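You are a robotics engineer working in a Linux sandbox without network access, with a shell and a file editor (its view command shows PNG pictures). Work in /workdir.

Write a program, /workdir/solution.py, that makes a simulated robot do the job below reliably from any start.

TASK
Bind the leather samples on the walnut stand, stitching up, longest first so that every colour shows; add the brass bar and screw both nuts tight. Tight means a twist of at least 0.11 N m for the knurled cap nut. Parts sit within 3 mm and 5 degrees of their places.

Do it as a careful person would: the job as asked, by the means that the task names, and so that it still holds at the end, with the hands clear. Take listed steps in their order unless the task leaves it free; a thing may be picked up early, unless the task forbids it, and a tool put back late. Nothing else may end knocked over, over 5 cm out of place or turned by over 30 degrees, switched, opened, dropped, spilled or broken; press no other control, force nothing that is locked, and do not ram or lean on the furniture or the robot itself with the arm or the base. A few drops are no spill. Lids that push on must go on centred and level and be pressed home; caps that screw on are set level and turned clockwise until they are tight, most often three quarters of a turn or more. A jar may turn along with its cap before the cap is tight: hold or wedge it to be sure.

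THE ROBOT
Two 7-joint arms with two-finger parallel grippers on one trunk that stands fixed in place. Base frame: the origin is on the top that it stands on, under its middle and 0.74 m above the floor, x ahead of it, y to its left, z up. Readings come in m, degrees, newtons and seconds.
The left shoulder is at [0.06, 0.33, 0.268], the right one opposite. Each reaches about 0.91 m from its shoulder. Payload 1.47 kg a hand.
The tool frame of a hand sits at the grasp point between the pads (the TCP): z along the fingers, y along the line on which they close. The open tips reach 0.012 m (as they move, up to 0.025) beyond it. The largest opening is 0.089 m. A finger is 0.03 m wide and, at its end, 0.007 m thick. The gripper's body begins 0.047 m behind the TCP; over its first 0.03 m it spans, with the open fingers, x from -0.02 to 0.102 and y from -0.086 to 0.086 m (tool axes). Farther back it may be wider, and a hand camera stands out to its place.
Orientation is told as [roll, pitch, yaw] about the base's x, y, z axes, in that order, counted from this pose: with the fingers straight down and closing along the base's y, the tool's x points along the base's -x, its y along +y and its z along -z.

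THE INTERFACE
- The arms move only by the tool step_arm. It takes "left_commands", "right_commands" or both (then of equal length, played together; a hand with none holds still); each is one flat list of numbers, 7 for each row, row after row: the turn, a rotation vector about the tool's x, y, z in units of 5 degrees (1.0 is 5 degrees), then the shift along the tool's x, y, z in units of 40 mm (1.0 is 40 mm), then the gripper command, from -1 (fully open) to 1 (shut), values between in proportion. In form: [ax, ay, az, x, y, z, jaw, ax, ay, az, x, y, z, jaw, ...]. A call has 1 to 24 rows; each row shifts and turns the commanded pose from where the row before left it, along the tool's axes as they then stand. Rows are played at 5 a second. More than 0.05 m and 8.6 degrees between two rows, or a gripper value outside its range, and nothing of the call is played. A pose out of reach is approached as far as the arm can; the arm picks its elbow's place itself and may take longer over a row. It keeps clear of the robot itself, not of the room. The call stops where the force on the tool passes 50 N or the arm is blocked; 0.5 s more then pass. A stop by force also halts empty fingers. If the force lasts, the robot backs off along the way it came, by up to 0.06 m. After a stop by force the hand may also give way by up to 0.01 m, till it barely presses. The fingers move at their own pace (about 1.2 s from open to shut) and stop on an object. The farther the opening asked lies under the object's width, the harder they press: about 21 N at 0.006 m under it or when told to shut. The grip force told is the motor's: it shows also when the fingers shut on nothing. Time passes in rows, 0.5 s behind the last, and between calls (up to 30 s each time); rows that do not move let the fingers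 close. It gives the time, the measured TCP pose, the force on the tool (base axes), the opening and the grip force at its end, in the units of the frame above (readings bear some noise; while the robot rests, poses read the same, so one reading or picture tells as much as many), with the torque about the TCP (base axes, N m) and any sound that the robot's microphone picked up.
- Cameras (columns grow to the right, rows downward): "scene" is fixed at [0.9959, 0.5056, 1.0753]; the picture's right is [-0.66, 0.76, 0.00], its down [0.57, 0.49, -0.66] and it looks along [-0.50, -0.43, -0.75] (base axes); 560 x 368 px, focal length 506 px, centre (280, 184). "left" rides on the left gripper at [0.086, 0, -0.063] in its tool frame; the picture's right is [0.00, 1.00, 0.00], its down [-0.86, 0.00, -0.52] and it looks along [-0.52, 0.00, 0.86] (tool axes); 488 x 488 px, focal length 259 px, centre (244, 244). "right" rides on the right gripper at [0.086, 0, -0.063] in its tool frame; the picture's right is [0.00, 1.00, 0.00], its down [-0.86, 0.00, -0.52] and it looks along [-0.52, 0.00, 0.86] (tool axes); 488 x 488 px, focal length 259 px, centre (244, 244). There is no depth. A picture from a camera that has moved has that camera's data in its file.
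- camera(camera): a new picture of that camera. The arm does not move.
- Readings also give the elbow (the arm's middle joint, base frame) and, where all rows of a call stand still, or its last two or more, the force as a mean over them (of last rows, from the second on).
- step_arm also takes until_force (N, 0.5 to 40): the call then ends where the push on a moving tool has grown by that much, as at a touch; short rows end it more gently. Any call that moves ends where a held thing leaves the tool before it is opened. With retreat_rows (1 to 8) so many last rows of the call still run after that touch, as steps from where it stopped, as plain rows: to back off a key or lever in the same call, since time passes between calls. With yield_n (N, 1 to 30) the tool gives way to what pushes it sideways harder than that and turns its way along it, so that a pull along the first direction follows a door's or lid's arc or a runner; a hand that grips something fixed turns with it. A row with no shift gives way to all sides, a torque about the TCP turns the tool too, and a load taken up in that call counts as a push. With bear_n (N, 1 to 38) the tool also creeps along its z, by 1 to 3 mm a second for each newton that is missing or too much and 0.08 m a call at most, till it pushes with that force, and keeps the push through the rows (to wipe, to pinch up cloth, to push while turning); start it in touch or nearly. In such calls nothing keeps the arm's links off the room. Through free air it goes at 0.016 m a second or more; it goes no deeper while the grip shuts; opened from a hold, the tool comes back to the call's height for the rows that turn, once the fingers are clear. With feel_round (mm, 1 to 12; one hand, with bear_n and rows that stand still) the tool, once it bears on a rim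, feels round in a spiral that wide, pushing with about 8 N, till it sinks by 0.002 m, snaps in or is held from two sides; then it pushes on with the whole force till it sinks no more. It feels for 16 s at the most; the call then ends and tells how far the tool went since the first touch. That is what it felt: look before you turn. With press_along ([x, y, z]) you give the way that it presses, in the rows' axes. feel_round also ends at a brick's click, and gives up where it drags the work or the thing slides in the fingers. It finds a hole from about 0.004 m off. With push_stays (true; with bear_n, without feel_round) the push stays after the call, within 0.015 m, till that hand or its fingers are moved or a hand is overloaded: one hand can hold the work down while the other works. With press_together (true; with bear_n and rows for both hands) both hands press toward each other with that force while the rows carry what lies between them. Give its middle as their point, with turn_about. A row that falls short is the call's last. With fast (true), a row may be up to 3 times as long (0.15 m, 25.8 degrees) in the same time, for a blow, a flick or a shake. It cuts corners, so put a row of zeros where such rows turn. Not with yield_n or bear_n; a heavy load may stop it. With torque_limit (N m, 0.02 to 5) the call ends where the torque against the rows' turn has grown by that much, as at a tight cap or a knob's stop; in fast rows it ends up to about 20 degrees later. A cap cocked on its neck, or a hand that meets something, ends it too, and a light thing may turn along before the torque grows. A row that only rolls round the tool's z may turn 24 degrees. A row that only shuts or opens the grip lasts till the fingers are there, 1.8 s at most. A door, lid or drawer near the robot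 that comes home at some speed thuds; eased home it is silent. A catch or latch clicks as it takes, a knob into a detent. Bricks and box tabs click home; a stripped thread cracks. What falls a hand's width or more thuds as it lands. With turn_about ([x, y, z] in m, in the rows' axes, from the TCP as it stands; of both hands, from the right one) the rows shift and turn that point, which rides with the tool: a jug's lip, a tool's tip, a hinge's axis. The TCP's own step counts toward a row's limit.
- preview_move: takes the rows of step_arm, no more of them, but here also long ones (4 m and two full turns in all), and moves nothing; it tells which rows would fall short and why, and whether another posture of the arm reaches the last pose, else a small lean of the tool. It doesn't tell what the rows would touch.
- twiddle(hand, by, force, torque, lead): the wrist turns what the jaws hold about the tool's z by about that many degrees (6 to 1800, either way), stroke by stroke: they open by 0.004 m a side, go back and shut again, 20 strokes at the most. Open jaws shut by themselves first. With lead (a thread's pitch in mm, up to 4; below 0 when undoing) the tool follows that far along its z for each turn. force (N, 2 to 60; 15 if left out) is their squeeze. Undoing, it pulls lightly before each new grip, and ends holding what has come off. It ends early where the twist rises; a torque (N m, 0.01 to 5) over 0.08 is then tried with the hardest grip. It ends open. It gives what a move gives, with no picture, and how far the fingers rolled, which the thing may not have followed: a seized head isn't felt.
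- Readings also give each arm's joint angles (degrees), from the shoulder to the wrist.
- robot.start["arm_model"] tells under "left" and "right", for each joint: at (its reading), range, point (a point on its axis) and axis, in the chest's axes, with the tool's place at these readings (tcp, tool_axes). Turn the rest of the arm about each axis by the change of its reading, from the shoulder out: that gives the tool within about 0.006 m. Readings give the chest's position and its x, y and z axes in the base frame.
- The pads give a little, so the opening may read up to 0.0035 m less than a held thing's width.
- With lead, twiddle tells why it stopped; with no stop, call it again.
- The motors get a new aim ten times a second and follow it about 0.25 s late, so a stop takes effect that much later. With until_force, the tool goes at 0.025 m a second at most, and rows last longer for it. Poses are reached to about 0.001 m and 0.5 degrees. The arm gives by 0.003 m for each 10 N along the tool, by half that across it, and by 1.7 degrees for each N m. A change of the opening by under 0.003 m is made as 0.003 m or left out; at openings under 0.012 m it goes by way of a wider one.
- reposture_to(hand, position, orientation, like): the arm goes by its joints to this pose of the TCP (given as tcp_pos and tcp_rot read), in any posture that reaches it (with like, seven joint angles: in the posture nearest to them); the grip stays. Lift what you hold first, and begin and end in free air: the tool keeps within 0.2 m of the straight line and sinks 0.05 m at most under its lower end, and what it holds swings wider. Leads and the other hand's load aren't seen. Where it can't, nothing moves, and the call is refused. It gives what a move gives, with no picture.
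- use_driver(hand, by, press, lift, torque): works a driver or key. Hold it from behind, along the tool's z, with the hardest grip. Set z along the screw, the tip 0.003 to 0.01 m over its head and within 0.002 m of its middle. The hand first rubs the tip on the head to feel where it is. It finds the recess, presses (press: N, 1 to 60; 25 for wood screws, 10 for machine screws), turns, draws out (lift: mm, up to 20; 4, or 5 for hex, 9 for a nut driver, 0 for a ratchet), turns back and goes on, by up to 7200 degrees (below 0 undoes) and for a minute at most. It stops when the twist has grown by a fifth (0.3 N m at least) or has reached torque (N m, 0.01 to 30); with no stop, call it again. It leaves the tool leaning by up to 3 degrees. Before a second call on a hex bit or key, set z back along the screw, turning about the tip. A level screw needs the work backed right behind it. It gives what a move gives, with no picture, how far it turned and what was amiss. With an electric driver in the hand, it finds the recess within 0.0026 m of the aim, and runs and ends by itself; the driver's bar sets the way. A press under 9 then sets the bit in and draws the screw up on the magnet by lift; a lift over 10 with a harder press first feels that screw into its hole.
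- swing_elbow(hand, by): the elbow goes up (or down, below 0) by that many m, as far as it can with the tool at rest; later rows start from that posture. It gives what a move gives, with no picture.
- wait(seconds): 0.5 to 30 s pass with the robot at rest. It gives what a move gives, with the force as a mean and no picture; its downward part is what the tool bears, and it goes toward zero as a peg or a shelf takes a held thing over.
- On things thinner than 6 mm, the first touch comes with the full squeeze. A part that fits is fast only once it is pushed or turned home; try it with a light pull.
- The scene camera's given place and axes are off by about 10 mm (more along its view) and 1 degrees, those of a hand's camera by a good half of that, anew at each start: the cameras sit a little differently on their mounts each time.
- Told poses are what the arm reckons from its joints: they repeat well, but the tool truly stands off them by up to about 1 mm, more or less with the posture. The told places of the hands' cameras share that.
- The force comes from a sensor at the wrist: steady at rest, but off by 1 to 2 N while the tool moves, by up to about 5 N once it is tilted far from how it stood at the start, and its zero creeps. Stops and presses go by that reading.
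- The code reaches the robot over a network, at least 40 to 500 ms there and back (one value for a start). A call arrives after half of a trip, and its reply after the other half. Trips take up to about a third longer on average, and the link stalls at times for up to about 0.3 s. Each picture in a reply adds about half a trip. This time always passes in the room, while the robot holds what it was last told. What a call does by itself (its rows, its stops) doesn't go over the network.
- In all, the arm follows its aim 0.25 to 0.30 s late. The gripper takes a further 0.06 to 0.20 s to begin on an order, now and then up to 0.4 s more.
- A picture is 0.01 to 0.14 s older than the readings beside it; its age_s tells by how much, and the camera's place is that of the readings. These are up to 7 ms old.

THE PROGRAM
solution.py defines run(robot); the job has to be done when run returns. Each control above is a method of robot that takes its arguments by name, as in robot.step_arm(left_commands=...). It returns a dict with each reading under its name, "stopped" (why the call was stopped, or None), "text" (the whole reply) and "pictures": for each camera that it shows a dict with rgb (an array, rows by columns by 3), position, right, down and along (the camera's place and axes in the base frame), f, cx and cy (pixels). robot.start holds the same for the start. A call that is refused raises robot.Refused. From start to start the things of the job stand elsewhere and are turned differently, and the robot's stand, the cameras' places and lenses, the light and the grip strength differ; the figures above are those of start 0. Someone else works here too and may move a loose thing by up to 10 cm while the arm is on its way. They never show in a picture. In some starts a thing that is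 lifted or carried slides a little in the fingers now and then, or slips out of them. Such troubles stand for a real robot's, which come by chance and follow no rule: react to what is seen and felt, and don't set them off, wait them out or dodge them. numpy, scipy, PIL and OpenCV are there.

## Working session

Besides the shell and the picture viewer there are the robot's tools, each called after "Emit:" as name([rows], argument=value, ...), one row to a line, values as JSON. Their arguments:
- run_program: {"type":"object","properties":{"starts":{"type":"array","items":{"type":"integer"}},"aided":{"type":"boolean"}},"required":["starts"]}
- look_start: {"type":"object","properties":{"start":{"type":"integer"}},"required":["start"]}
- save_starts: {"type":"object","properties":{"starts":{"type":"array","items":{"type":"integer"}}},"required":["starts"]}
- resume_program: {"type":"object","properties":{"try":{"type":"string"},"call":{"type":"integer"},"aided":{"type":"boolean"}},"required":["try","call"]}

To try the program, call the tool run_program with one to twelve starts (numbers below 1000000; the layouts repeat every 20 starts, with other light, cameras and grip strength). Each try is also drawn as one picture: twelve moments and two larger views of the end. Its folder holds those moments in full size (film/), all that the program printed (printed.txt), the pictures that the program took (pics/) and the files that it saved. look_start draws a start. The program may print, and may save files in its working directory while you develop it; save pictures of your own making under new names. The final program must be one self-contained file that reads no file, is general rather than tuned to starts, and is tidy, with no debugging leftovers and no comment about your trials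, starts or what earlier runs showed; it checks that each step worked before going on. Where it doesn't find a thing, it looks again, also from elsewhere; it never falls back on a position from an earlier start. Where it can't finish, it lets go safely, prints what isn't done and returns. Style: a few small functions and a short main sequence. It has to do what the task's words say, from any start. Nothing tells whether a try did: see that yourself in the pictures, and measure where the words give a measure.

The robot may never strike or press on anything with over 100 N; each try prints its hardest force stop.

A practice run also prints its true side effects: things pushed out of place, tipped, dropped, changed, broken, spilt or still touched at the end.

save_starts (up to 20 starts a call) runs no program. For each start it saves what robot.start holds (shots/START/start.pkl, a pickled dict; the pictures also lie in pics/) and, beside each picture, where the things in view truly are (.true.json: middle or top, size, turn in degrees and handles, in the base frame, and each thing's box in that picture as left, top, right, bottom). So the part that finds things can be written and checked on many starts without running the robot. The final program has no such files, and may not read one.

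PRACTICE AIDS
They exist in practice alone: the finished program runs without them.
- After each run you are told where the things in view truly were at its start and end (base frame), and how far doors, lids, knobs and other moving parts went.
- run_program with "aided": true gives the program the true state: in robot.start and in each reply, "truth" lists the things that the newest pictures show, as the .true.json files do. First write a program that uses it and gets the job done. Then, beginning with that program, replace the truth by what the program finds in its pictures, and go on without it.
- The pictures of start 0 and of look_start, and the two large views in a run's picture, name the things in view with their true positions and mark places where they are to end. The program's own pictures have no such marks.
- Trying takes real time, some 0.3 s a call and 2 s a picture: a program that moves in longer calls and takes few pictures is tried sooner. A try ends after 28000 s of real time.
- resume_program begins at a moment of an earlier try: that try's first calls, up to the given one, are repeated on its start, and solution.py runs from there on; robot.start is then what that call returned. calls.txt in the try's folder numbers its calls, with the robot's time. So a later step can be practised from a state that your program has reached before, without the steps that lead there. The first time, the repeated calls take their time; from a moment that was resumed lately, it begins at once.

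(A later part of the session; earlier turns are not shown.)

View /workdir/m.png

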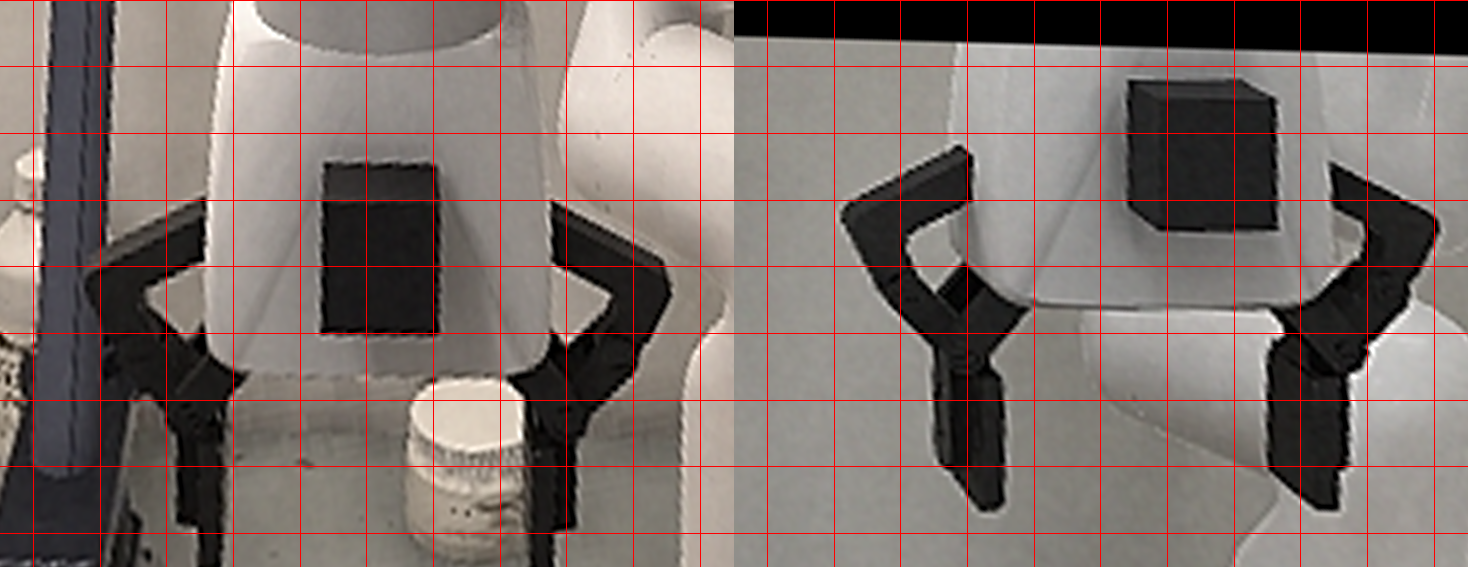

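```bash
cd /workdir && ls -la . src dev && cat src/a_geom.py src/b_shapes.py src/c_view.py
```

```text
.:
total 2756
drwxr-xr-x  8 agent agent    4096 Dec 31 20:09 .
drwxr-xr-x 22 root  root     4096 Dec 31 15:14 ..
drwxr-xr-x  2 agent agent    4096 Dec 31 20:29 dev
-rw-r--r--  1 agent agent  937136 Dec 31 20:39 m.png
-rw-r--r--  1 agent agent 1814819 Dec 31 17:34 m2.png
drwxr-xr-x  2 agent agent    4096 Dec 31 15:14 pics
drwxr-xr-x 30 agent agent    4096 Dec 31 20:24 runs
drwxr-xr-x 22 agent agent    4096 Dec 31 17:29 shots
-rw-r--r--  1 agent agent   25002 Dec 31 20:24 solution.py
drwxr-xr-x  2 agent agent    4096 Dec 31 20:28 src
drwxr-xr-x  3 agent agent    4096 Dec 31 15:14 start0
-rw-r--r--  1 agent agent     821 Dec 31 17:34 tab.py

dev:
total 156
drwxr-xr-x 2 agent agent  4096 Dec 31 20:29 .
drwxr-xr-x 8 agent agent  4096 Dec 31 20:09 ..
-rw-r--r-- 1 agent agent  3304 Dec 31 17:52 a_geom.py
-rw-r--r-- 1 agent agent  3437 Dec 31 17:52 b_shapes.py
-rw-r--r-- 1 agent agent  1954 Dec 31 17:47 base0.py
-rw-r--r-- 1 agent agent  5137 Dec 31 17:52 c_view.py
-rw-r--r-- 1 agent agent 19639 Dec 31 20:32 cal.pkl
-rw-r--r-- 1 agent agent  2701 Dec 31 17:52 d_arm.py
-rw-r--r-- 1 agent agent   924 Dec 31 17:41 dist.py
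-rw-r--r-- 1 agent agent  3928 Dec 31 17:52 e1.py
-rw-r--r-- 1 agent agent  3934 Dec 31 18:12 e2.py
-rw-r--r-- 1 agent agent  3901 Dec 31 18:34 e3.py
-rw-r--r-- 1 agent agent  1758 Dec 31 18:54 e4.py
-rw-r--r-- 1 agent agent  2884 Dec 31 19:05 e5.py
-rw-r--r-- 1 agent agent  1391 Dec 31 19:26 e6.py
-rw-r--r-- 1 agent agent   935 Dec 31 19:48 e7.py
-rw-r--r-- 1 agent agent  3635 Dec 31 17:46 fing.py
-rw-r--r-- 1 agent agent  3749 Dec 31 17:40 geo.py
-rw-r--r-- 1 agent agent  4740 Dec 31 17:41 geo2.py
-rw-r--r-- 1 agent agent  4491 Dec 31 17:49 geo3.py
-rw-r--r-- 1 agent agent  4966 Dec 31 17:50 geo4.py
-rw-r--r-- 1 agent agent  1740 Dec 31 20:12 iktest.py
-rw-r--r-- 1 agent agent   626 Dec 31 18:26 kin.py
-rw-r--r-- 1 agent agent  1404 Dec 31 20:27 load.py
-rw-r--r-- 1 agent agent   778 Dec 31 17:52 log.py
-rw-r--r-- 1 agent agent   192 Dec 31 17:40 m_left.npy
-rw-r--r-- 1 agent agent   192 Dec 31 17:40 m_right.npy
-rw-r--r-- 1 agent agent  2412 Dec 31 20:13 s1.py
-rw-r--r-- 1 agent agent  3204 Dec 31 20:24 s2.py
-rw-r--r-- 1 agent agent   747 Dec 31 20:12 trace.py
-rw-r--r-- 1 agent agent  1495 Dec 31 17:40 v0.py

src:
total 40
drwxr-xr-x 2 agent agent 4096 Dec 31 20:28 .
drwxr-xr-x 8 agent agent 4096 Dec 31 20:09 ..
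-rw-r--r-- 1 agent agent 5053 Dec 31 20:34 a_geom.py
-rw-r--r-- 1 agent agent 3557 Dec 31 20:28 b_shapes.py
-rw-r--r-- 1 agent agent 5598 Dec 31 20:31 c_view.py
-rw-r--r-- 1 agent agent 7494 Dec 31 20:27 d_arm.py
-rw-r--r-- 1 agent agent 3887 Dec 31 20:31 e_find.py
"""Bind the leather samples on the walnut stand, add the brass bar and screw both nuts tight.

Lengths are in metres, angles in degrees and poses are 4 x 4 matrices. The frame of a sample or
of the bar lies on its top face between the holes, that of the stand on the table between the
posts; x runs toward the free end and z points up. A nut's frame lies in the mouth of its bore.
"""
import copy
import itertools

import cv2
import numpy as np
from scipy.optimize import least_squares
from scipy.spatial.transform import Rotation

HOLE_Y, HOLE_RADIUS, HOLE_INSET = 0.018, 0.0034, 0.014
SAMPLE_LENGTHS = np.linspace(0.152, 0.053, 10)
SAMPLE_WIDTH, SAMPLE_THICK, SAMPLE_REST = 0.054, 0.005, 0.021
BAR_WIDTH, BAR_THICK = 0.022, 0.008
BOARD_LENGTH, BOARD_WIDTH, BOARD_THICK = 0.31, 0.232, 0.008
STAND_BACK, STAND_FRONT, STAND_HALF, STAND_TOP = -0.0298, 0.1597, 0.0448, 0.0183
POST_TOP, POST_RADIUS, THREAD_RADIUS, THREAD_LENGTH = 0.0874, 0.0025, 0.0029, 0.010
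NUT_RADIUS, NUT_HEIGHT = 0.0085, 0.014
FULLY_OPEN, TRAVEL_HEIGHT = 0.0888, 0.12


class Trouble(Exception):
    """A step did not work out."""


# ---------------------------------------------------------------- poses and boxes

def pose(rotation=np.eye(3), position=(0, 0, 0)):
    result = np.eye(4)
    result[:3, :3], result[:3, 3] = rotation, position
    return result


def shift(x=0.0, y=0.0, z=0.0):
    return pose(position=(x, y, z))


def turn(x=0.0, y=0.0, z=0.0):
    return pose(cv2.Rodrigues(np.radians([x, y, z]))[0])


def inv(frame):
    return np.linalg.inv(frame)


def carry(frame, points):
    return np.asarray(points) @ frame[:3, :3].T + frame[:3, 3]


def unit(vectors):
    return vectors / (np.linalg.norm(vectors, axis=-1, keepdims=True) + 1e-12)


def wrap(angle):
    return (angle + 180) % 360 - 180


def turn_between(first, second):
    """The rotation vector from one pose to another, in the axes of the first."""
    return Rotation.from_matrix(first[:3, :3].T @ second[:3, :3]).as_rotvec(degrees=True)


def distance(first, second):
    return np.linalg.norm(first[:3, 3] - second[:3, 3])


def heading(frame):
    return np.degrees(np.arctan2(frame[1, 0], frame[0, 0]))


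def tilt(frame):
    return np.degrees(np.arccos(np.clip(frame[2, 2], -1, 1)))


def lean(frame):
    """The shortest turn that takes the vertical to the frame's z."""
    return unit(np.cross((0, 0, 1), frame[:3, 2] + (1e-9, 0, 0))) * tilt(frame)


def levelled(frame):
    return pose((turn(*-lean(frame)) @ frame)[:3, :3], frame[:3, 3])


DOWN = turn(y=180)
CAMERA = shift(0.086, 0, -0.0635) @ turn(y=-31.13) @ turn(z=90)


class Box:
    def __init__(self, frame, x, y, z):
        low, high = np.sort([x, y, z]).T
        self.frame, self.half = frame @ shift(*(low + high) / 2), (high - low) / 2

    def moved(self, frame):
        box = copy.copy(self)
        box.frame = frame @ self.frame
        return box

    def corners(self):
        return carry(self.frame, self.half * list(itertools.product((-1, 1), repeat=3)))

    def hides(self, eye, points, margin):
        """Which points lie behind the box, seen from the eye."""
        back = inv(self.frame)
        eye = carry(back, eye)
        rays = carry(back, points) - eye + 1e-12
        cuts = np.stack([(side * (self.half + margin) - eye) / rays for side in (-1, 1)])
        enter, leave = cuts.min(0).max(-1), cuts.max(0).min(-1)
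        return (enter < leave) & (enter < 1) & (leave > 0)


def clearance(boxes, others):
    """The least gap between two sets of boxes, along their separating axes."""
    frames = np.array([[(box.frame, other.frame) for other in others] for box in boxes]).reshape(-1, 2, 4, 4)
    halves = np.array([[np.r_[box.half, other.half] for other in others] for box in boxes]).reshape(-1, 6)
    edges = frames[:, :, :3, :3].transpose(0, 1, 3, 2).reshape(-1, 6, 3)
    crossed = np.cross(edges[:, :3, None], edges[:, None, 3:]).reshape(-1, 9, 3)
    axes = unit(np.concatenate([edges, crossed + 1e-6], 1))
    apart = abs(axes @ (frames[:, 0] - frames[:, 1])[:, :3, 3:])
    return (apart - abs(axes @ edges.transpose(0, 2, 1)) @ halves[:, :, None]).max(1).min()


def lowest(boxes):
    return min(box.corners()[:, 2].min() for box in boxes)


def finger_reach(opening):
    """How far the finger tips stand beyond the TCP; they swing on parallel links."""
    return np.sqrt(0.055 ** 2 - (opening / 2 - 0.0089) ** 2) - 0.0298


def hand_boxes(tool, opening):
    tip, gap = finger_reach(opening), opening / 2
    boxes = [Box(tool, (-0.038, 0.038), (-0.05, 0.05), (-0.2, -0.047)),
             Box(tool, (-0.058, 0), (-0.03, 0.03), (-0.2, -0.07)),
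             Box(tool, (0.07, 0.104), (-0.024, 0.024), (-0.12, -0.049))]
    for side in (-1, 1):
        boxes += [Box(tool, (-0.0162, 0.0162), (side * gap, side * (gap + 0.007)), (tip - 0.046, tip)),
                  Box(tool, (-0.009, 0.009), (side * gap, side * (gap + 0.013)), (tip - 0.05, tip - 0.008)),
                  Box(tool, (-0.018, 0.018), (side * gap, side * (gap + 0.041)), (-0.09, tip - 0.044))]
    return boxes


# ---------------------------------------------------------------- outlines
# An outline gives, for an eye in the thing's frame, the points and directions of its clear edges.

def line(start, end, spacing=0.003):
    start, end = np.array(start, float), np.array(end, float)
    points = np.linspace(start, end, 2 + int(np.linalg.norm(end - start) / spacing))
    return np.hstack([points, np.tile(unit(end - start), (len(points), 1))])


def arc(centre, radius, first, last, count):
    angles = np.radians(np.linspace(first, last, count))
    cos, sin, zero = np.cos(angles), np.sin(angles), np.zeros(count)
    return np.hstack([centre + radius * np.c_[cos, sin, zero], np.c_[-sin, cos, zero]])


def rim(back, front, half, z, corner):
    """The straight parts of a rectangle with round corners, anticlockwise."""
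    return np.vstack([line((back + corner, -half, z), (front - corner, -half, z), 0.004),
                      line((front, corner - half, z), (front, half - corner, z)),
                      line((front - corner, half, z), (back + corner, half, z), 0.004),
                      line((back, half - corner, z), (back, corner - half, z))])


def slab_edges(top, thick, eye):
    """The upper rim where it stands free, and both rims where the side shows broadly."""
    rays = eye - top[:, :3]
    outward = np.cross(top[:, 3:], (0, 0, 1))
    side = thick * (unit(rays) * outward).sum(1) / np.linalg.norm(rays, axis=1)
    return top[side < 0.001], top[side > 0.012], top[side > 0.012] - (0, 0, thick, 0, 0, 0)


def hole_edges():
    return np.vstack([arc((0, y, 0), HOLE_RADIUS, 0, 340, 18) for y in (-HOLE_Y, HOLE_Y)])


def sample_outline(length):
    top = rim(-HOLE_INSET, length - HOLE_INSET, SAMPLE_WIDTH / 2, 0, 0.007)
    top = top[top[:, 4] < 0.5]
    return lambda eye: np.vstack([hole_edges(), *slab_edges(top, SAMPLE_THICK, eye)[:2]])


def bar_outline(eye):
    free, _, foot = slab_edges(rim(-BAR_WIDTH / 2, BAR_WIDTH / 2, SAMPLE_WIDTH / 2, 0, 0.004), BAR_THICK, eye)
    return np.vstack([hole_edges(), free, foot])


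def board_outline(eye):
    return rim(-BOARD_LENGTH / 2, BOARD_LENGTH / 2, BOARD_WIDTH / 2, BOARD_THICK, 0.004)[::2]


def stand_outline(eye):
    free, _, foot = slab_edges(rim(STAND_BACK, STAND_FRONT, STAND_HALF, STAND_TOP, 0.005), 0.015, eye)
    edges = [free, foot]
    for post in np.array([(0, -HOLE_Y, 0), (0, HOLE_Y, 0)]):
        away = (post - eye) * (1, 1, 0)
        facing = np.degrees(np.arctan2(away[1], away[0]))
        edges.append(arc(post + (0, 0, POST_TOP), 0.002, facing - 30, facing + 30, 5))
        for side in np.cross(unit(away), [(0, 0, 1), (0, 0, -1)]):
            for radius, low, high in ((POST_RADIUS, 0.04, POST_TOP - THREAD_LENGTH - 0.003),
                                      (THREAD_RADIUS, POST_TOP - THREAD_LENGTH + 0.002, POST_TOP - 0.002)):
                edges.append(line(post + radius * side + (0, 0, low), post + radius * side + (0, 0, high)))
    return np.vstack(edges)


def finger_outline(eye):
    tip, edges = finger_reach(FULLY_OPEN), []
    for side in (-1, 1):
        pad = side * (FULLY_OPEN / 2 + 0.00006)
        edges += [line((0.0162, pad + side * 0.0067, tip - 0.004), (0.0162, pad + side * 0.0067, tip - 0.011), 0.0015),
                  line((0.0149, pad + side * 0.003, tip - 0.0017), (0.0149, pad + side * 0.0055, tip - 0.0017), 0.001),
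                  line((-0.009, pad, tip - 0.00185), (0.009, pad, tip - 0.00185)),
                  line((-0.0143, pad, tip - 0.007), (-0.0143, pad, tip - 0.036))]
    return np.vstack(edges)


# ---------------------------------------------------------------- pictures

class View:
    """A picture of a hand camera, with the pose that the hand had."""

    def __init__(self, picture, arm):
        axes = np.column_stack([picture["right"], picture["down"], picture["along"]])
        self.tool = pose(Rotation.from_matrix(axes).as_matrix() @ CAMERA[:3, :3].T, arm.tool[:3, 3])
        self.image = cv2.GaussianBlur(picture["rgb"].astype(np.float32), (0, 0), 0.6)
        self.plain = cv2.morphologyEx(self.image, cv2.MORPH_OPEN, cv2.getStructuringElement(cv2.MORPH_ELLIPSE, (5, 5)))
        self.focal, self.centre = picture["f"], np.array([picture["cx"], picture["cy"]]) - 0.5
        self.arm = arm
        self.blockers = [box for k, box in enumerate(hand_boxes(self.tool, arm.opening)) if k != 2]

    @property
    def camera(self):
        return self.tool @ self.arm.mount

    def project(self, points):
        local = carry(inv(self.camera), points)
        return self.centre + self.focal * local[..., :2] / np.maximum(local[..., 2:], 1e-3)

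    def rays(self, pixels):
        return np.c_[(pixels - self.centre) / self.focal, np.ones(len(pixels))] @ self.camera[:3, :3].T

    def on_level(self, pixels, z):
        rays, eye = self.rays(pixels), self.camera[:3, 3]
        return eye + rays * (z - eye[2]) / np.minimum(rays[:, 2:], -0.1)

    def shows(self, points, blockers=()):
        pixels, eye = self.project(points), self.camera[:3, 3]
        seen = (abs(pixels - self.centre) < self.centre - 6).all(-1)
        for box in self.blockers:
            seen &= ~box.hides(eye, points, 0.0015)
        for box in blockers:
            seen &= ~box.hides(eye, points, 0.0008)
        return seen

    def colours(self, pixels):
        return cv2.remap(self.plain, pixels.astype(np.float32), None, cv2.INTER_LINEAR, borderMode=cv2.BORDER_REPLICATE)

    def edges_of(self, outline, frame, blockers=()):
        """The edge points of a thing that show here, with their pixels and the normals there."""
        edges = outline(carry(inv(frame), self.camera[:3, 3]))
        edges = edges[self.shows(carry(frame, edges[:, :3]), blockers)]
        pixels = self.project(carry(frame, edges[:, :3]))
        along = unit(self.project(carry(frame, edges[:, :3] + 1e-4 * edges[:, 3:])) - pixels)
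        return edges[:, :3], pixels, along[:, ::-1] * (1, -1)

    def slopes(self, pixels, normals, reach):
        """How fast the colour changes along each normal, in steps of half a pixel."""
        steps = np.arange(-reach - 1, reach + 1.01, 0.5)
        across = pixels[:, None] + normals[:, None] * steps[:, None]
        along = normals[:, None, ::-1] * (1, -1)
        profile = sum(self.colours(across + k * along) for k in (-1, 0, 1)) / 3
        return steps[1:-1], np.linalg.norm(profile[:, 2:] - profile[:, :-2], axis=2)


def edge_equations(view, outline, frame, reach, blockers):
    """For each edge point: how it moves with the pose, where the edge truly is, and how clearly."""
    points, pixels, normals = view.edges_of(outline, frame, blockers)
    if not len(points):
        return np.zeros((0, 8))
    steps, slopes = view.slopes(pixels, normals, reach)
    peak = 1 + (slopes * np.exp(-0.4 * (steps / reach) ** 2))[:, 1:-1].argmax(1)
    before, at, after = (slopes[np.arange(len(peak)), peak + k] for k in (-1, 0, 1))
    offset = steps[peak] + np.clip(0.25 * (before - after) / np.minimum(before - 2 * at + after, -1e-6), -0.5, 0.5)
    clarity = np.clip((at - 3) / 12, 0, 1) * (at >= np.maximum(before, after))
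    moved = np.stack([view.project(carry(frame, points + 1e-5 * axis)) - pixels for axis in np.eye(3)], 2)
    by_shift = (moved * normals[:, :, None]).sum(1) / 1e-5
    return np.c_[np.radians(np.cross(points, by_shift)), by_shift, offset, clarity]


def fit(views, outline, guess, freedom, blockers=(), reaches=(5, 4, 3, 2, 1.5, 1.5)):
    """The pose near the guess that lays the outline on the pictures' edges, and the share that lies so.

    freedom tells how far the guess may be off: three turns and three shifts in the thing's axes."""
    frame, stiffness = guess, 1 / np.maximum(freedom, 1e-7) ** 2
    for reach in reaches:
        table = np.vstack([edge_equations(view, outline, frame, reach, blockers) for view in views])
        if len(table) < 12:
            return guess, 0.0
        rates, offsets, clarity = table[:, :6], table[:, 6], table[:, 7]
        so_far, step = np.r_[turn_between(guess, frame), (inv(guess) @ frame)[:3, 3]], np.zeros(6)
        for _ in range(6):
            weighted = rates.T * (clarity / (1 + ((offsets - rates @ step) / (0.25 * reach)) ** 2))
            step = np.linalg.solve(weighted @ rates + np.diag(stiffness), weighted @ offsets - stiffness * so_far)
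        frame = frame @ shift(*step[3:]) @ turn(*step[:3])
    return frame, np.mean((abs(offsets - rates @ step) < 0.8) & (clarity > 0.15))


def search(views, outline, guess, spans, step, blockers=()):
    """The best of a grid of shifts along the thing's axes, as a start for fit."""
    shifts = np.array(list(itertools.product(*[np.arange(-span, span + 1e-9, step) for span in spans])))
    score = np.zeros(len(shifts))
    for view in views:
        points, _, normals = view.edges_of(outline, guess, blockers)
        if len(points):
            pixels = view.project(carry(guess, points + shifts[:, None]))
            change = np.linalg.norm(view.colours(pixels + 1.5 * normals) - view.colours(pixels - 1.5 * normals), axis=2)
            score += np.sqrt(change).sum(1)
    return guess @ shift(*shifts[score.argmax()])
```

```bash
cd /workdir && cat src/d_arm.py src/e_find.py
```

```text
# ---------------------------------------------------------------- arms

JOINTS_LOW, JOINTS_HIGH = (-160, -100, -160, 35, -160, 18, -168), (160, 100, 160, 172, 160, 160, 168)


class Arm:
    def __init__(self, robot, side):
        self.robot, self.side, self.mount = robot, side, CAMERA
        self.sense = 1 if side == "left" else -1
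        self.model = {key: np.array(value) for key, value in robot.start["arm_model"][side].items()}
        self.chest = robot.start["chest position"]
        self.shoulder = self.model["point"][0] + self.chest
        self.home = shift(*self.shoulder) @ turn(z=40 * self.sense) @ shift(0.4, 0, 0.05) @ turn(z=40 * self.sense) @ DOWN
        self.read(robot.start)
        self.aim, self.jaw, self.stopped = self.tool, -1.0, None

    def read(self, reply):
        angles = Rotation.from_euler("xyz", reply[self.side + "_tcp_rot"], degrees=True)
        self.tool = pose(angles.as_matrix(), reply[self.side + "_tcp_pos"]) @ DOWN
        self.opening = reply[self.side + "_gripper_width"]
        self.joints = np.array(reply[self.side + "_joint angles"])
        return reply

    def use(self, skill, **arguments):
        """Calls one of the robot's own skills; tells why it stopped."""
        reply = self.read(getattr(self.robot, skill)(hand=self.side, **arguments))
        self.aim = self.tool
        return reply["stopped"] or ""

    def polar(self, point):
        x, y, _ = point - self.shoulder
        return np.array([np.hypot(x, y), np.degrees(np.arctan2(y, x)), point[2]])

    def bearing(self, tool):
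        return self.polar(carry(tool, (0, 0, -0.2)))[1]

    def winding(self, tool, middle=180):
        """How far the wrist is rolled from one of its stops; the other lies at 360."""
        return middle + wrap(self.sense * (heading(levelled(tool @ DOWN)) - self.bearing(tool)) - middle)

    def chain(self, joints):
        """The tool's pose at these joint angles, and a point and the direction of each axis."""
        frame, points, axes = shift(*self.chest), [], []
        for angle, point, axis in zip(joints - self.model["at"], self.model["point"], self.model["axis"]):
            points.append(carry(frame, point))
            axes.append(frame[:3, :3] @ axis)
            frame = frame @ shift(*point) @ turn(*angle * axis) @ shift(*-point)
        return frame @ pose(self.model["tool_axes"].T, self.model["tcp"]), np.array(points), np.array(axes)

    def comfortable(self, path):
        """Whether the arm, moving its joints as little as it can, stays well inside its limits
        along the path, with the elbow up, away from the wall and from the pole."""
        joints = self.joints
        tool, points, axes = self.chain(joints)
        for goal in path:
            for _ in range(2):
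                rates = np.vstack([np.cross(axes, tool[:3, 3] - points).T, axes.T])
                error = np.r_[(goal - tool)[:3, 3], np.radians(tool[:3, :3] @ turn_between(tool, goal))]
                joints = joints + np.degrees(rates.T @ np.linalg.solve(rates @ rates.T + 1e-5 * np.eye(6), error))
                tool, points, axes = self.chain(joints)
            links = np.vstack([np.linspace(points[k], points[k + 1], 8) for k in (1, 3, 5)])
            if (distance(tool, goal) > 0.003 or (joints < JOINTS_LOW).any() or (joints > JOINTS_HIGH).any()
                    or points[3, 0] < -0.04 or points[3, 2] < 0.33 or np.hypot(*links[:, :2].T).min() < 0.09):
                return False
        return True

    def sweep(self, *goals):
        """Poses that lead round the shoulder through the goals, rolling the way that the wrist allows."""
        def coordinates(tool, middle):
            roll = self.bearing(tool) + self.sense * self.winding(tool, middle)
            return np.r_[self.polar(tool[:3, 3]), lean(tool @ DOWN), roll]

        path, last = [], coordinates(self.aim, self.joints[6] + 180)
        for goal in goals:
            then = coordinates(goal, 180)
            count = 1 + int(np.max(abs(then - last) / (0.025, 2.5, 0.025, 6, 6, 6, 7)))
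            for radius, bearing, z, *leaning, roll in np.linspace(last, then, count + 1)[1:]:
                place = carry(turn(z=bearing), (radius, 0, z)) + self.shoulder * (1, 1, 0)
                path.append(shift(*place) @ turn(*leaning) @ turn(z=roll) @ DOWN)
            last = then
        return path

    def rows(self, goals, step, angle_step=8.4):
        rows, last = [], self.aim
        for goal in goals:
            angle, way = turn_between(last, goal), goal[:3, 3] - last[:3, 3]
            count = 1 + int(max(np.linalg.norm(way) / step, np.linalg.norm(angle) / angle_step))
            for k in range(count):
                axes = (last @ turn(*angle * k / count))[:3, :3]
                rows.append([*angle / count / 5, *axes.T @ way / count / 0.04, self.jaw])
            last = goal
        return np.array(rows)

    def can_follow(self, path):
        rows = self.rows(path[::-1][::1 + len(path) // 23][::-1], 1, 180)
        reply = self.robot.preview_move(**{self.side + "_commands": rows.ravel().tolist()})
        return "every row is in reach" in reply["text"]

    def move(self, *goals, step=0.045, **options):
        """Goes straight from pose to pose; tells whether the last one was reached."""
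        rows = self.rows(goals, step)
        for first in range(0, len(rows), 24):
            commands = {self.side + "_commands": rows[first:first + 24].ravel().tolist()}
            reply = self.read(self.robot.step_arm(**commands, **options))
            self.stopped = reply["stopped"] or "out of reach" in reply["text"]
            if self.stopped:
                break
        self.aim = self.tool if self.stopped else goals[-1]
        return not self.stopped

    def over_and_down(self, goal):
        """The path to a pose above everything that stands on the table."""
        def raised(tool):
            return shift(z=max(0, TRAVEL_HEIGHT - lowest(hand_boxes(tool, self.opening)))) @ tool

        return self.sweep(raised(self.aim), raised(goal), goal)

    def travel(self, goal):
        if not self.move(*self.over_and_down(goal)):
            self.use("swing_elbow", by=0.3)
            if not self.move(*self.over_and_down(goal)):
                raise Trouble(f"the {self.side} arm cannot get there")

    def park(self):
        """Rises and goes home by the joints, which also brings back the plain elbow-up posture."""
        self.move(shift(z=max(0, TRAVEL_HEIGHT + 0.03 - lowest(hand_boxes(self.aim, self.opening)))) @ self.aim)
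        angles = Rotation.from_matrix((self.home @ DOWN)[:3, :3]).as_euler("xyz", degrees=True)
        like = [-self.sense * self.bearing(self.home), -15, 0, 120, 0, 75, self.winding(self.home) - 180]
        self.use("reposture_to", position=self.home[:3, 3].tolist(), orientation=angles.tolist(), like=like)

    def open_to(self, opening):
        self.jaw = float(np.clip(1 - 2 * opening / FULLY_OPEN, -1, 1))

    def grip(self, opening):
        self.open_to(opening)
        self.move(self.aim)

    def rest(self):
        """Lets the arm settle, and draws the reckoned aim toward where the tool truly stands."""
        self.read(self.robot.wait(seconds=0.5))
        drift = 0.4 * (inv(self.aim) @ self.tool)[:3, 3]
        self.aim = self.aim @ shift(*drift) @ turn(*0.4 * turn_between(self.aim, self.tool))

    def look(self):
        self.rest()
        return View(self.robot.camera(camera=self.side)["pictures"][self.side], self)


# ---------------------------------------------------------------- finding things

def patches(view):
    """The convex outlines of a picture's evenly coloured areas."""
    shades = cv2.GaussianBlur(np.log(view.plain + 12), (0, 0), 0.7)
    slope = np.linalg.norm(np.gradient(2 * shades - 1.4 * shades.mean(2, keepdims=True), axis=(0, 1)), axis=(0, 3))
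    for limit in (0.02, 0.035, 0.06):
        _, seeds = cv2.connectedComponents((slope < limit).astype(np.uint8), connectivity=4)
        areas = np.bincount(seeds.ravel())
        grown = cv2.watershed(view.plain.astype(np.uint8), seeds)
        for label in 1 + np.flatnonzero(areas[1:] > 400):
            yield cv2.convexHull(cv2.findNonZero((grown == label).astype(np.uint8)))[:, 0].astype(float)


def rectangles(views, z):
    """The middle, length and width of the patches that are rectangles at this height, each way round."""
    found = []
    for view in views:
        for patch in patches(view):
            points = view.on_level(patch, z)[:, :2].astype(np.float32)
            middle, size, angle = cv2.minAreaRect(points)
            if cv2.contourArea(points) > 0.85 * size[0] * size[1]:
                found += [(shift(*middle, z) @ turn(z=angle + 90 * k), np.roll(size, k)) for k in range(4)]
    return found


def best_fit(views, outline, guesses, freedom, blockers=()):
    tried, best = [], (None, 0.0)
    for guess in guesses:
        if all(abs(guess - other)[:3, 3].max() > 0.002 or abs(guess - other).max() > 0.05 for other in tried):
            tried.append(guess)
            best = max(best, fit(views, outline, guess, freedom, blockers), key=lambda result: result[1])
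    return best


def find_stand(views):
    guesses = [middle @ shift(-(STAND_FRONT + STAND_BACK) / 2, 0, -STAND_TOP) for middle, size in rectangles(views, STAND_TOP)
               if abs(size - (STAND_FRONT - STAND_BACK, 2 * STAND_HALF)).max() < 0.02]
    return best_fit(views, stand_outline, guesses, (0, 0, 3, 0.005, 0.005, 0.003))


def find_samples(views):
    found = rectangles(views, SAMPLE_REST)
    for length in SAMPLE_LENGTHS:
        guesses = [middle @ shift(HOLE_INSET - length / 2) for middle, size in found
                   if abs(size - (length, SAMPLE_WIDTH)).max() < 0.005]
        frame, support = best_fit(views, sample_outline(length), guesses, (0.5, 0.5, 3, 0.005, 0.005, 0.003))
        yield frame, support
        if frame is not None:
            found = [item for item in found if distance(item[0], frame @ shift(length / 2 - HOLE_INSET)) > 0.02]


def find_board(views, middles):
    """The board under these samples."""
    yaw = np.median([heading(middle) % 180 - 180 * (heading(middle) % 180 > 90) for middle in middles])
    guess = shift(*np.mean(middles, 0)[:2, 3]) @ turn(z=yaw)
    guess = search(views, board_outline, guess, (0.04, 0.06, 0), 0.002)
    return fit(views, board_outline, guess, (0, 0, 1, 0.005, 0.005, 0))


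def fit_mount(arm, views, freedom, span=0.0):
    """Places the hand's camera by the open fingers, which show in each of its pictures."""
    own = [copy.copy(view) for view in views]
    for view in own:
        view.tool, view.blockers = np.eye(4), []
    guess = search(own, finger_outline, np.eye(4), (span,) * 3, 0.0012)
    arm.mount = inv(fit(own, finger_outline, guess, (*freedom, 0.01, 0.01, 0.01))[0]) @ arm.mount


def level_mount(arm, views, stand, blockers):
    """Turns the hand's camera until the stand is level in its pictures."""
    stand = search(views, stand_outline, stand, (0.006, 0.006, 0), 0.001, blockers)
    for _ in range(2):
        leaning, _ = fit(views, stand_outline, stand, (2, 2, 3, 0.005, 0.005, 0.005), blockers)
        arm.mount = turn(*-views[0].tool[:3, :3].T @ lean(leaning)) @ arm.mount
        fit_mount(arm, views, (0, 0, 0.6))
    return fit(views, stand_outline, stand, (0, 0, 3, 0.005, 0.005, 0.005), blockers)
```

```bash
cd /workdir && cat /tmp/brass.py /tmp/p8.py dev/load.py dev/log.py dev/s2.py
```

```text
from scipy.ndimage import median_filter
COMPASS = arc((0, 0, 0), 1, 0, 352.5, 48)[:, :2]
def nut_points(profile): return np.vstack([arc((0, 0, z-0.007), radius, 0, 345, 24)[:, :3] for radius, z in profile])
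PROFILE=((0.0084, 0), (0.0084, 0.0105), (0.0072, 0.0127), (0.004, NUT_HEIGHT))
def blueness(view):
    red, green, blue = view.image.transpose(2, 0, 1) + 4
    return blue / np.percentile(blue / green, 85), green, red

def brass_blobs(view):
    """The convex outlines of a picture's brass-coloured areas."""
    blue, green, red = blueness(view)
    mask = (blue < 0.56 * green) & (red > 0.95*green) & (red < 2 * green)
    mask = cv2.morphologyEx(mask.astype(np.uint8), cv2.MORPH_OPEN, np.ones((3, 3)))
    contours, _ = cv2.findContours(mask, cv2.RETR_EXTERNAL, cv2.CHAIN_APPROX_NONE)
    return [cv2.convexHull(contour)[:, 0].astype(float) for contour in contours if len(contour) > 20]

def fine_outline(view, blob):
    blue, green, _ = blueness(view)
    middle = (blob.max(0) + blob.min(0)) / 2
    radii = (((blob - middle) @ COMPASS.T).max(0) / np.maximum(COMPASS @ COMPASS.T, 1e-6)).min(1)
    steps = radii[:, None] + np.arange(-1, 4, 0.25)
    other = cv2.remap((blue - 0.42 * green).astype(np.float32), (middle + steps[..., None] * COMPASS[:, None]).astype(np.float32), None, cv2.INTER_LINEAR)
    brass = 1 - np.clip(other / np.maximum(other[:, -4:].mean(1, keepdims=True), 1), 0, 1)
    return middle + COMPASS * (radii + median_filter(brass.sum(1) * 0.25 - 1.125, 5, mode="wrap"))[:, None]

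TURNS = np.array([turn(z=yaw) @ turn(y=t) for t in range(0, 181, 15) for yaw in range(0, 360, 10) if t % 180 or not yaw])
def costs(view, outline, middle, points, turns=TURNS):
    bodies = middle + points @ turns[:, :3, :3].transpose(0, 2, 1)
    gaps = (outline @ COMPASS.T).max(0) - (view.project(bodies) @ COMPASS.T).max(1)
    offsets = gaps @ COMPASS * 2 / len(COMPASS)
    rest = gaps - offsets @ COMPASS.T
    return rest, offsets

def bore_contrast(view, frame):
    if unit(view.camera[:3, 3] - frame[:3, 3]) @ frame[:3, 2] > -0.35:
        return 0.0
    inner, outer = (np.median(view.colours(view.project(carry(frame, arc((0, 0, 0), radius, 0, 345, 24)[:, :3]))[None])[..., :2].sum(2)) for radius in (0.002, 0.0055))
    return np.log(inner / outer)
PROFILE=((0.0085, 0), (0.0085, 0.0105), (0.0074, 0.0122), (0.005, 0.0134), (0.002, NUT_HEIGHT))
NUT_POINTS=nut_points(PROFILE)
def nut_scores(view, middle, turns, points=None, W=1.0, C=0.3, span=5):
    """for each turn the best score and pixel offset"""
    points=NUT_POINTS if points is None else points
    pixels = view.project(middle + points @ turns[:, :3, :3].transpose(0, 2, 1))
    reach = (pixels @ COMPASS.T).max(1)     # N,48
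    centre = view.project(middle)
    reach = reach - COMPASS @ centre
    radii = (reach[:, None, :] / np.maximum(COMPASS @ COMPASS.T, 1e-6))
    normals = COMPASS[radii.argmin(2)]; rim = centre + radii.min(2)[..., None] * COMPASS
    shifts = np.array(list(itertools.product(np.arange(-span, span + 0.1, 1.0), repeat=2)))
    sh = np.log(view.image + 6); F = np.dstack([sh[..., 1] - sh[..., 2], sh[..., :2].mean(2)]).astype(np.float32)
    def at(p): return cv2.remap(F, p.reshape(len(turns), -1, 2).astype(np.float32), None, cv2.INTER_LINEAR).reshape(*p.shape[:-1], 2)
    def score(shifts):
        p = rim[:, None] + shifts[:, :, None]
        step = at(p - 1.0 * normals[:, None]) - at(p + 1.0 * normals[:, None])
        s = np.clip(step[..., 0], 0, None)
        return (np.sqrt(s) * np.sqrt(W * abs(step[..., 1]) + s)).clip(0, C*3).mean(2)
    S = score(np.tile(shifts, (len(turns), 1, 1))); best = shifts[S.argmax(1)]
    fine = best[:, None] + np.array(list(itertools.product((-0.5, -0.25, 0, 0.25, 0.5), repeat=2)))
    S = score(fine)
    return S.max(1), fine[np.arange(len(turns)), S.argmax(1)]
import sys,time; sys.path.insert(0,'/workdir/dev')
from load import *
exec(source('/workdir/dev/log.py','/tmp/brass.py'))
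import pickle
cal=pickle.load(open('/workdir/dev/cal.pkl','rb')); ims=[]; N=[]
for run in RUNS:
    arms,V=replay(run,globals())
    for s in arms: arms[s].mount=cal[run][s]
    nuts={}
    for t,v,tr in V:
        if t!='brass': continue
        for x in tr:
            if 'cap nut' in x['name'] and np.linalg.norm(v.project(np.array(x['centre']))-(244,192))<25: nuts.setdefault(tuple(x['centre']),(x,[]))[1].append(v)
    N+=[(run,*n) for n in nuts.values()]
TL=np.array([tilt(T) for T in TURNS]); AZ=np.degrees(np.arctan2(TURNS[:,1,2],TURNS[:,0,2]))
def trueR(x): return turn(z=90)@turn(y=90) if x['tilt']==88 else turn(z=5)@turn(y=x['tilt'])
if len(sys.argv)>1:
    from scipy.optimize import minimize
    def prof(p): return ((p[0],0),(p[0],p[1]),(p[2],p[3]),(p[4],p[5]),(0,p[6]))
    def f(p): return -np.mean([nut_scores(v,np.array(x['centre']),trueR(x)[None],nut_points(prof(p/1000)),span=3)[0][0] for run,x,vs in N for v in vs if x['tilt']!=33])
    r=minimize(f,[8.5,10.5,7.4,12.2,5,13.4,14],method='Powell',options=dict(maxfev=250)); print(r.x.round(2),r.fun); sys.exit()
for run,x,views in N:
    t0=time.time(); c=np.array(x['centre']); R=[nut_scores(v,c,TURNS) for v in views[:2]]
    S=sum(r[0] for r in R)/len(R); S=S/S.max(); k=S.argmax()
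    side=np.where(TL.round()==90,S,0); ks=side.argmax(); opp=side[abs(wrap(AZ-AZ[ks]))>150].max()
    print(run[4:].ljust(8),x['tilt'],len(R),f"best {TL[k]:.0f}/{AZ[k]:.0f}  up {S[0]:.2f} inv {S[-1]:.2f} side {S[ks]:.2f}@{AZ[ks]:.0f} opp {opp:.2f} t30 {S[TL.round()==30].max():.2f}@{AZ[np.where(TL.round()==30,S,0).argmax()]:.0f}",round(time.time()-t0,1))
    for v,r in zip(views,R):
        p=v.project(c); o=p.astype(int)-22; im=cv2.resize(v.rgb[o[1]:o[1]+44,o[0]:o[0]+44],None,fx=5,fy=5,interpolation=cv2.INTER_CUBIC)
        im=np.clip(im*1.4,0,255).astype(np.uint8); b=cv2.convexHull((v.project(c+carry(TURNS[k],NUT_POINTS))+r[1][k]).astype(np.float32))[:,0]
        cv2.polylines(im,[((b-o)*5+2.5).astype(np.int32)],True,(0,255,0)); ims.append(im)
montage(ims,7)
import pickle, sys, glob
sys.path.insert(0,'/workdir')
def source(*extra):
    return ''.join(open(f).read() for f in sorted(glob.glob('/workdir/src/*.py'))+list(extra))
def readlog(run): return pickle.load(open(f'/workdir/runs/{run}/log.pkl','rb'))
import numpy as np
class FakeRobot:
    def __init__(s,start): s.start=start
def replay(run, G):
    """arms, list of (tag, view, truth)"""
    log=readlog(run); robot=FakeRobot(log[0][2]); arms={s:G['Arm'](robot,s) for s in ('left','right')}; out=[]
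    for i,(n,kw,rep) in enumerate(log):
        if n=='note': continue
        if 'left_tcp_pos' in rep and n!='preview_move':
            for a in arms.values(): a.read(rep)
        if n=='camera' and kw['camera']!='scene':
            side=kw['camera']; v=G['View'](rep['pictures'][side],arms[side]); v.index=i
            tag=log[i+1][1]['tag'] if i+1<len(log) and log[i+1][0]=='note' else None
            v.rgb=rep['pictures'][side]['rgb']
            out.append((tag,v,rep.get('truth')))
    return arms,out
def montage(ims,n,path='/workdir/m.png'):
    import cv2
    ims=[np.dstack([i]*3) if i.ndim==2 else i for i in ims]
    while len(ims)%n: ims.append(ims[0]*0)
    cv2.imwrite(path,np.vstack([np.hstack(ims[k:k+n]) for k in range(0,len(ims),n)]).astype(np.uint8)[...,::-1])
RUNS=['016_start0','016_start8','016_start9','016_start14','017_start20','017_start28','017_start34','017_start39']
import pickle, time
class Logger:
    def __init__(s,robot): s._r=robot; s.start=robot.start; s.Refused=robot.Refused; s.log=[('start',{},robot.start)]
    def __getattr__(s,name):
        def call(**kw):
            rep=getattr(s._r,name)(**kw); s.log.append((name,kw,rep)); 
            if 'truth' in rep and rep['truth']: s.truth=rep['truth']
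            return rep
        return call
    def note(s,tag,*data): s.log.append(('note',{'tag':tag},data))
    def save(s): pickle.dump(s.log,open('log.pkl','wb'))
def mm(v): return np.round(np.array(v)*1e3,2)
def show(T): return f"{mm(T[:3,3])} {np.round(Rotation.from_matrix(T[:3,:3]).as_euler('xyz',degrees=True),2)}"
def true_things(rep):
    T={}
    for t in rep['truth']: T.setdefault(t['name'],[]).append(t)
    return T
SURVEY=[(0.36,0.04,25),(0.36,0.2,25),(0.48,0.2,25),(0.47,-0.08,25),(0.34,-0.14,25),(0.33,0.14,50)]
I4=np.eye(4)
FIXED=[Box(I4,(-.05,.05),(-.05,.05),(0,.05)),Box(I4,(-.1,.08),(-.028,.028),(0,.115)),Box(I4,(-.025,.02),(-.02,.02),(0,1)),
       Box(I4,(-.5,-.045),(-1,1),(0,.15)),Box(I4,(-.5,-.12),(-1,1),(0,1)),Box(I4,(-1,1),(-1,1),(-1,0.025))]+[Box(shift(.06,y)@turn(z=a),(-.05,.05),(-.05,.05),(0,.33)) for y in (-.33,.33) for a in (0,)]
def viewpoints(point):
    for reach,pitch,roll in itertools.product((0.15,0.2,0.27),(0,20,40,60),range(0,360,30)):
        tool=turn(z=roll)@turn(y=pitch)@DOWN
        yield reach,shift(*point-carry(tool@CAMERA,reach*unit(np.array([0,-0.2,1]))))@tool
def run(robot):
    robot=Logger(robot)
    try: main(robot)
    finally: robot.save()
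def main(robot):
    L,R=Arm(robot,'left'),Arm(robot,'right')
    for A in (R,L): A.park()
    T={}
    def look(A,tag):
        v=A.look(); robot.note(tag)
        for t in robot.truth:
            if 'brass b' in t['name'] or 'cap nut' in t['name'] or 'stand' in t['name']:
                if not any(np.linalg.norm(np.subtract(t['centre'],u['centre']))<0.01 for u in T.values()): T[len(T)]=t
    for x,y,p in SURVEY:
        g=shift(x,y,0.19)@turn(z=10)@turn(y=p)@DOWN
        L.travel(g); look(L,'survey')
    t=[t for t in T.values() if 'stand' in t['name']][0]; stand=shift(*t['centre'][:2])@turn(z=t['yaw']-90)@shift(-0.065)
    obst=FIXED+[Box(stand,(-.004,.004),(-.022,.022),(0,POST_TOP))]
    busy=L
    def use(A):
        nonlocal busy
        if A is not busy: busy.park(); busy=A
    for A in (L,R):
        use(A)
        for x,yaw in ((0.03,0),(0.07,0),(0.0,40*A.sense)):
            A.travel(stand@shift(x,0,0.14)@turn(z=yaw)@DOWN); look(A,'stand')
    for t in [t for t in T.values() if 'stand' not in t['name']]:
        taken=[]; out=[]; pt=np.array(t['centre'])
        for n in range(3):
            t0=time.time(); C=[]
            for reach,g in viewpoints(pt):
                ray=unit((g@CAMERA)[:3,3]-pt)
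                if any(ray@o>0.87 for o in taken) or any(b.hides((g@CAMERA)[:3,3],pt[None],0.01)[0] for b in FIXED[:5]+FIXED[6:]): continue
                for A in (L,R): C.append((0.5*(A is not busy)+reach*10+(1-ray[2])*2+np.linalg.norm(turn_between(A.aim,g))/300,A,g,ray,reach))
            C.sort(key=lambda c:c[0]); tries=0
            for e,A,g,ray,reach in C:
                if clearance(hand_boxes(g,FULLY_OPEN),obst)<0.015: continue
                path=A.over_and_down(g)
                if not A.comfortable(path) or any(clearance(hand_boxes(p,FULLY_OPEN),obst)<0.01 for p in path): continue
                use(A); tries+=1
                if A.can_follow(path): break
            else: out.append(('no view',len(C))); break
            dt=time.time()-t0
            try: A.travel(g)
            except Trouble as e: print('TROUBLE',e,A.stopped); 
            look(A,'brass'); taken.append(ray)
            out.append((A.side[0],tries,reach,round(tilt(g@DOWN)),round(dt)))
        print(t['centre'],out)
    busy.park()
    A=L; rows=A.rows(A.sweep(shift(0.15,0,0.3)@DOWN)[::4]+[shift(0.01,0,0.3)@DOWN],1,180)
    print(robot.preview_move(left_commands=rows.ravel().tolist())[:300])
```

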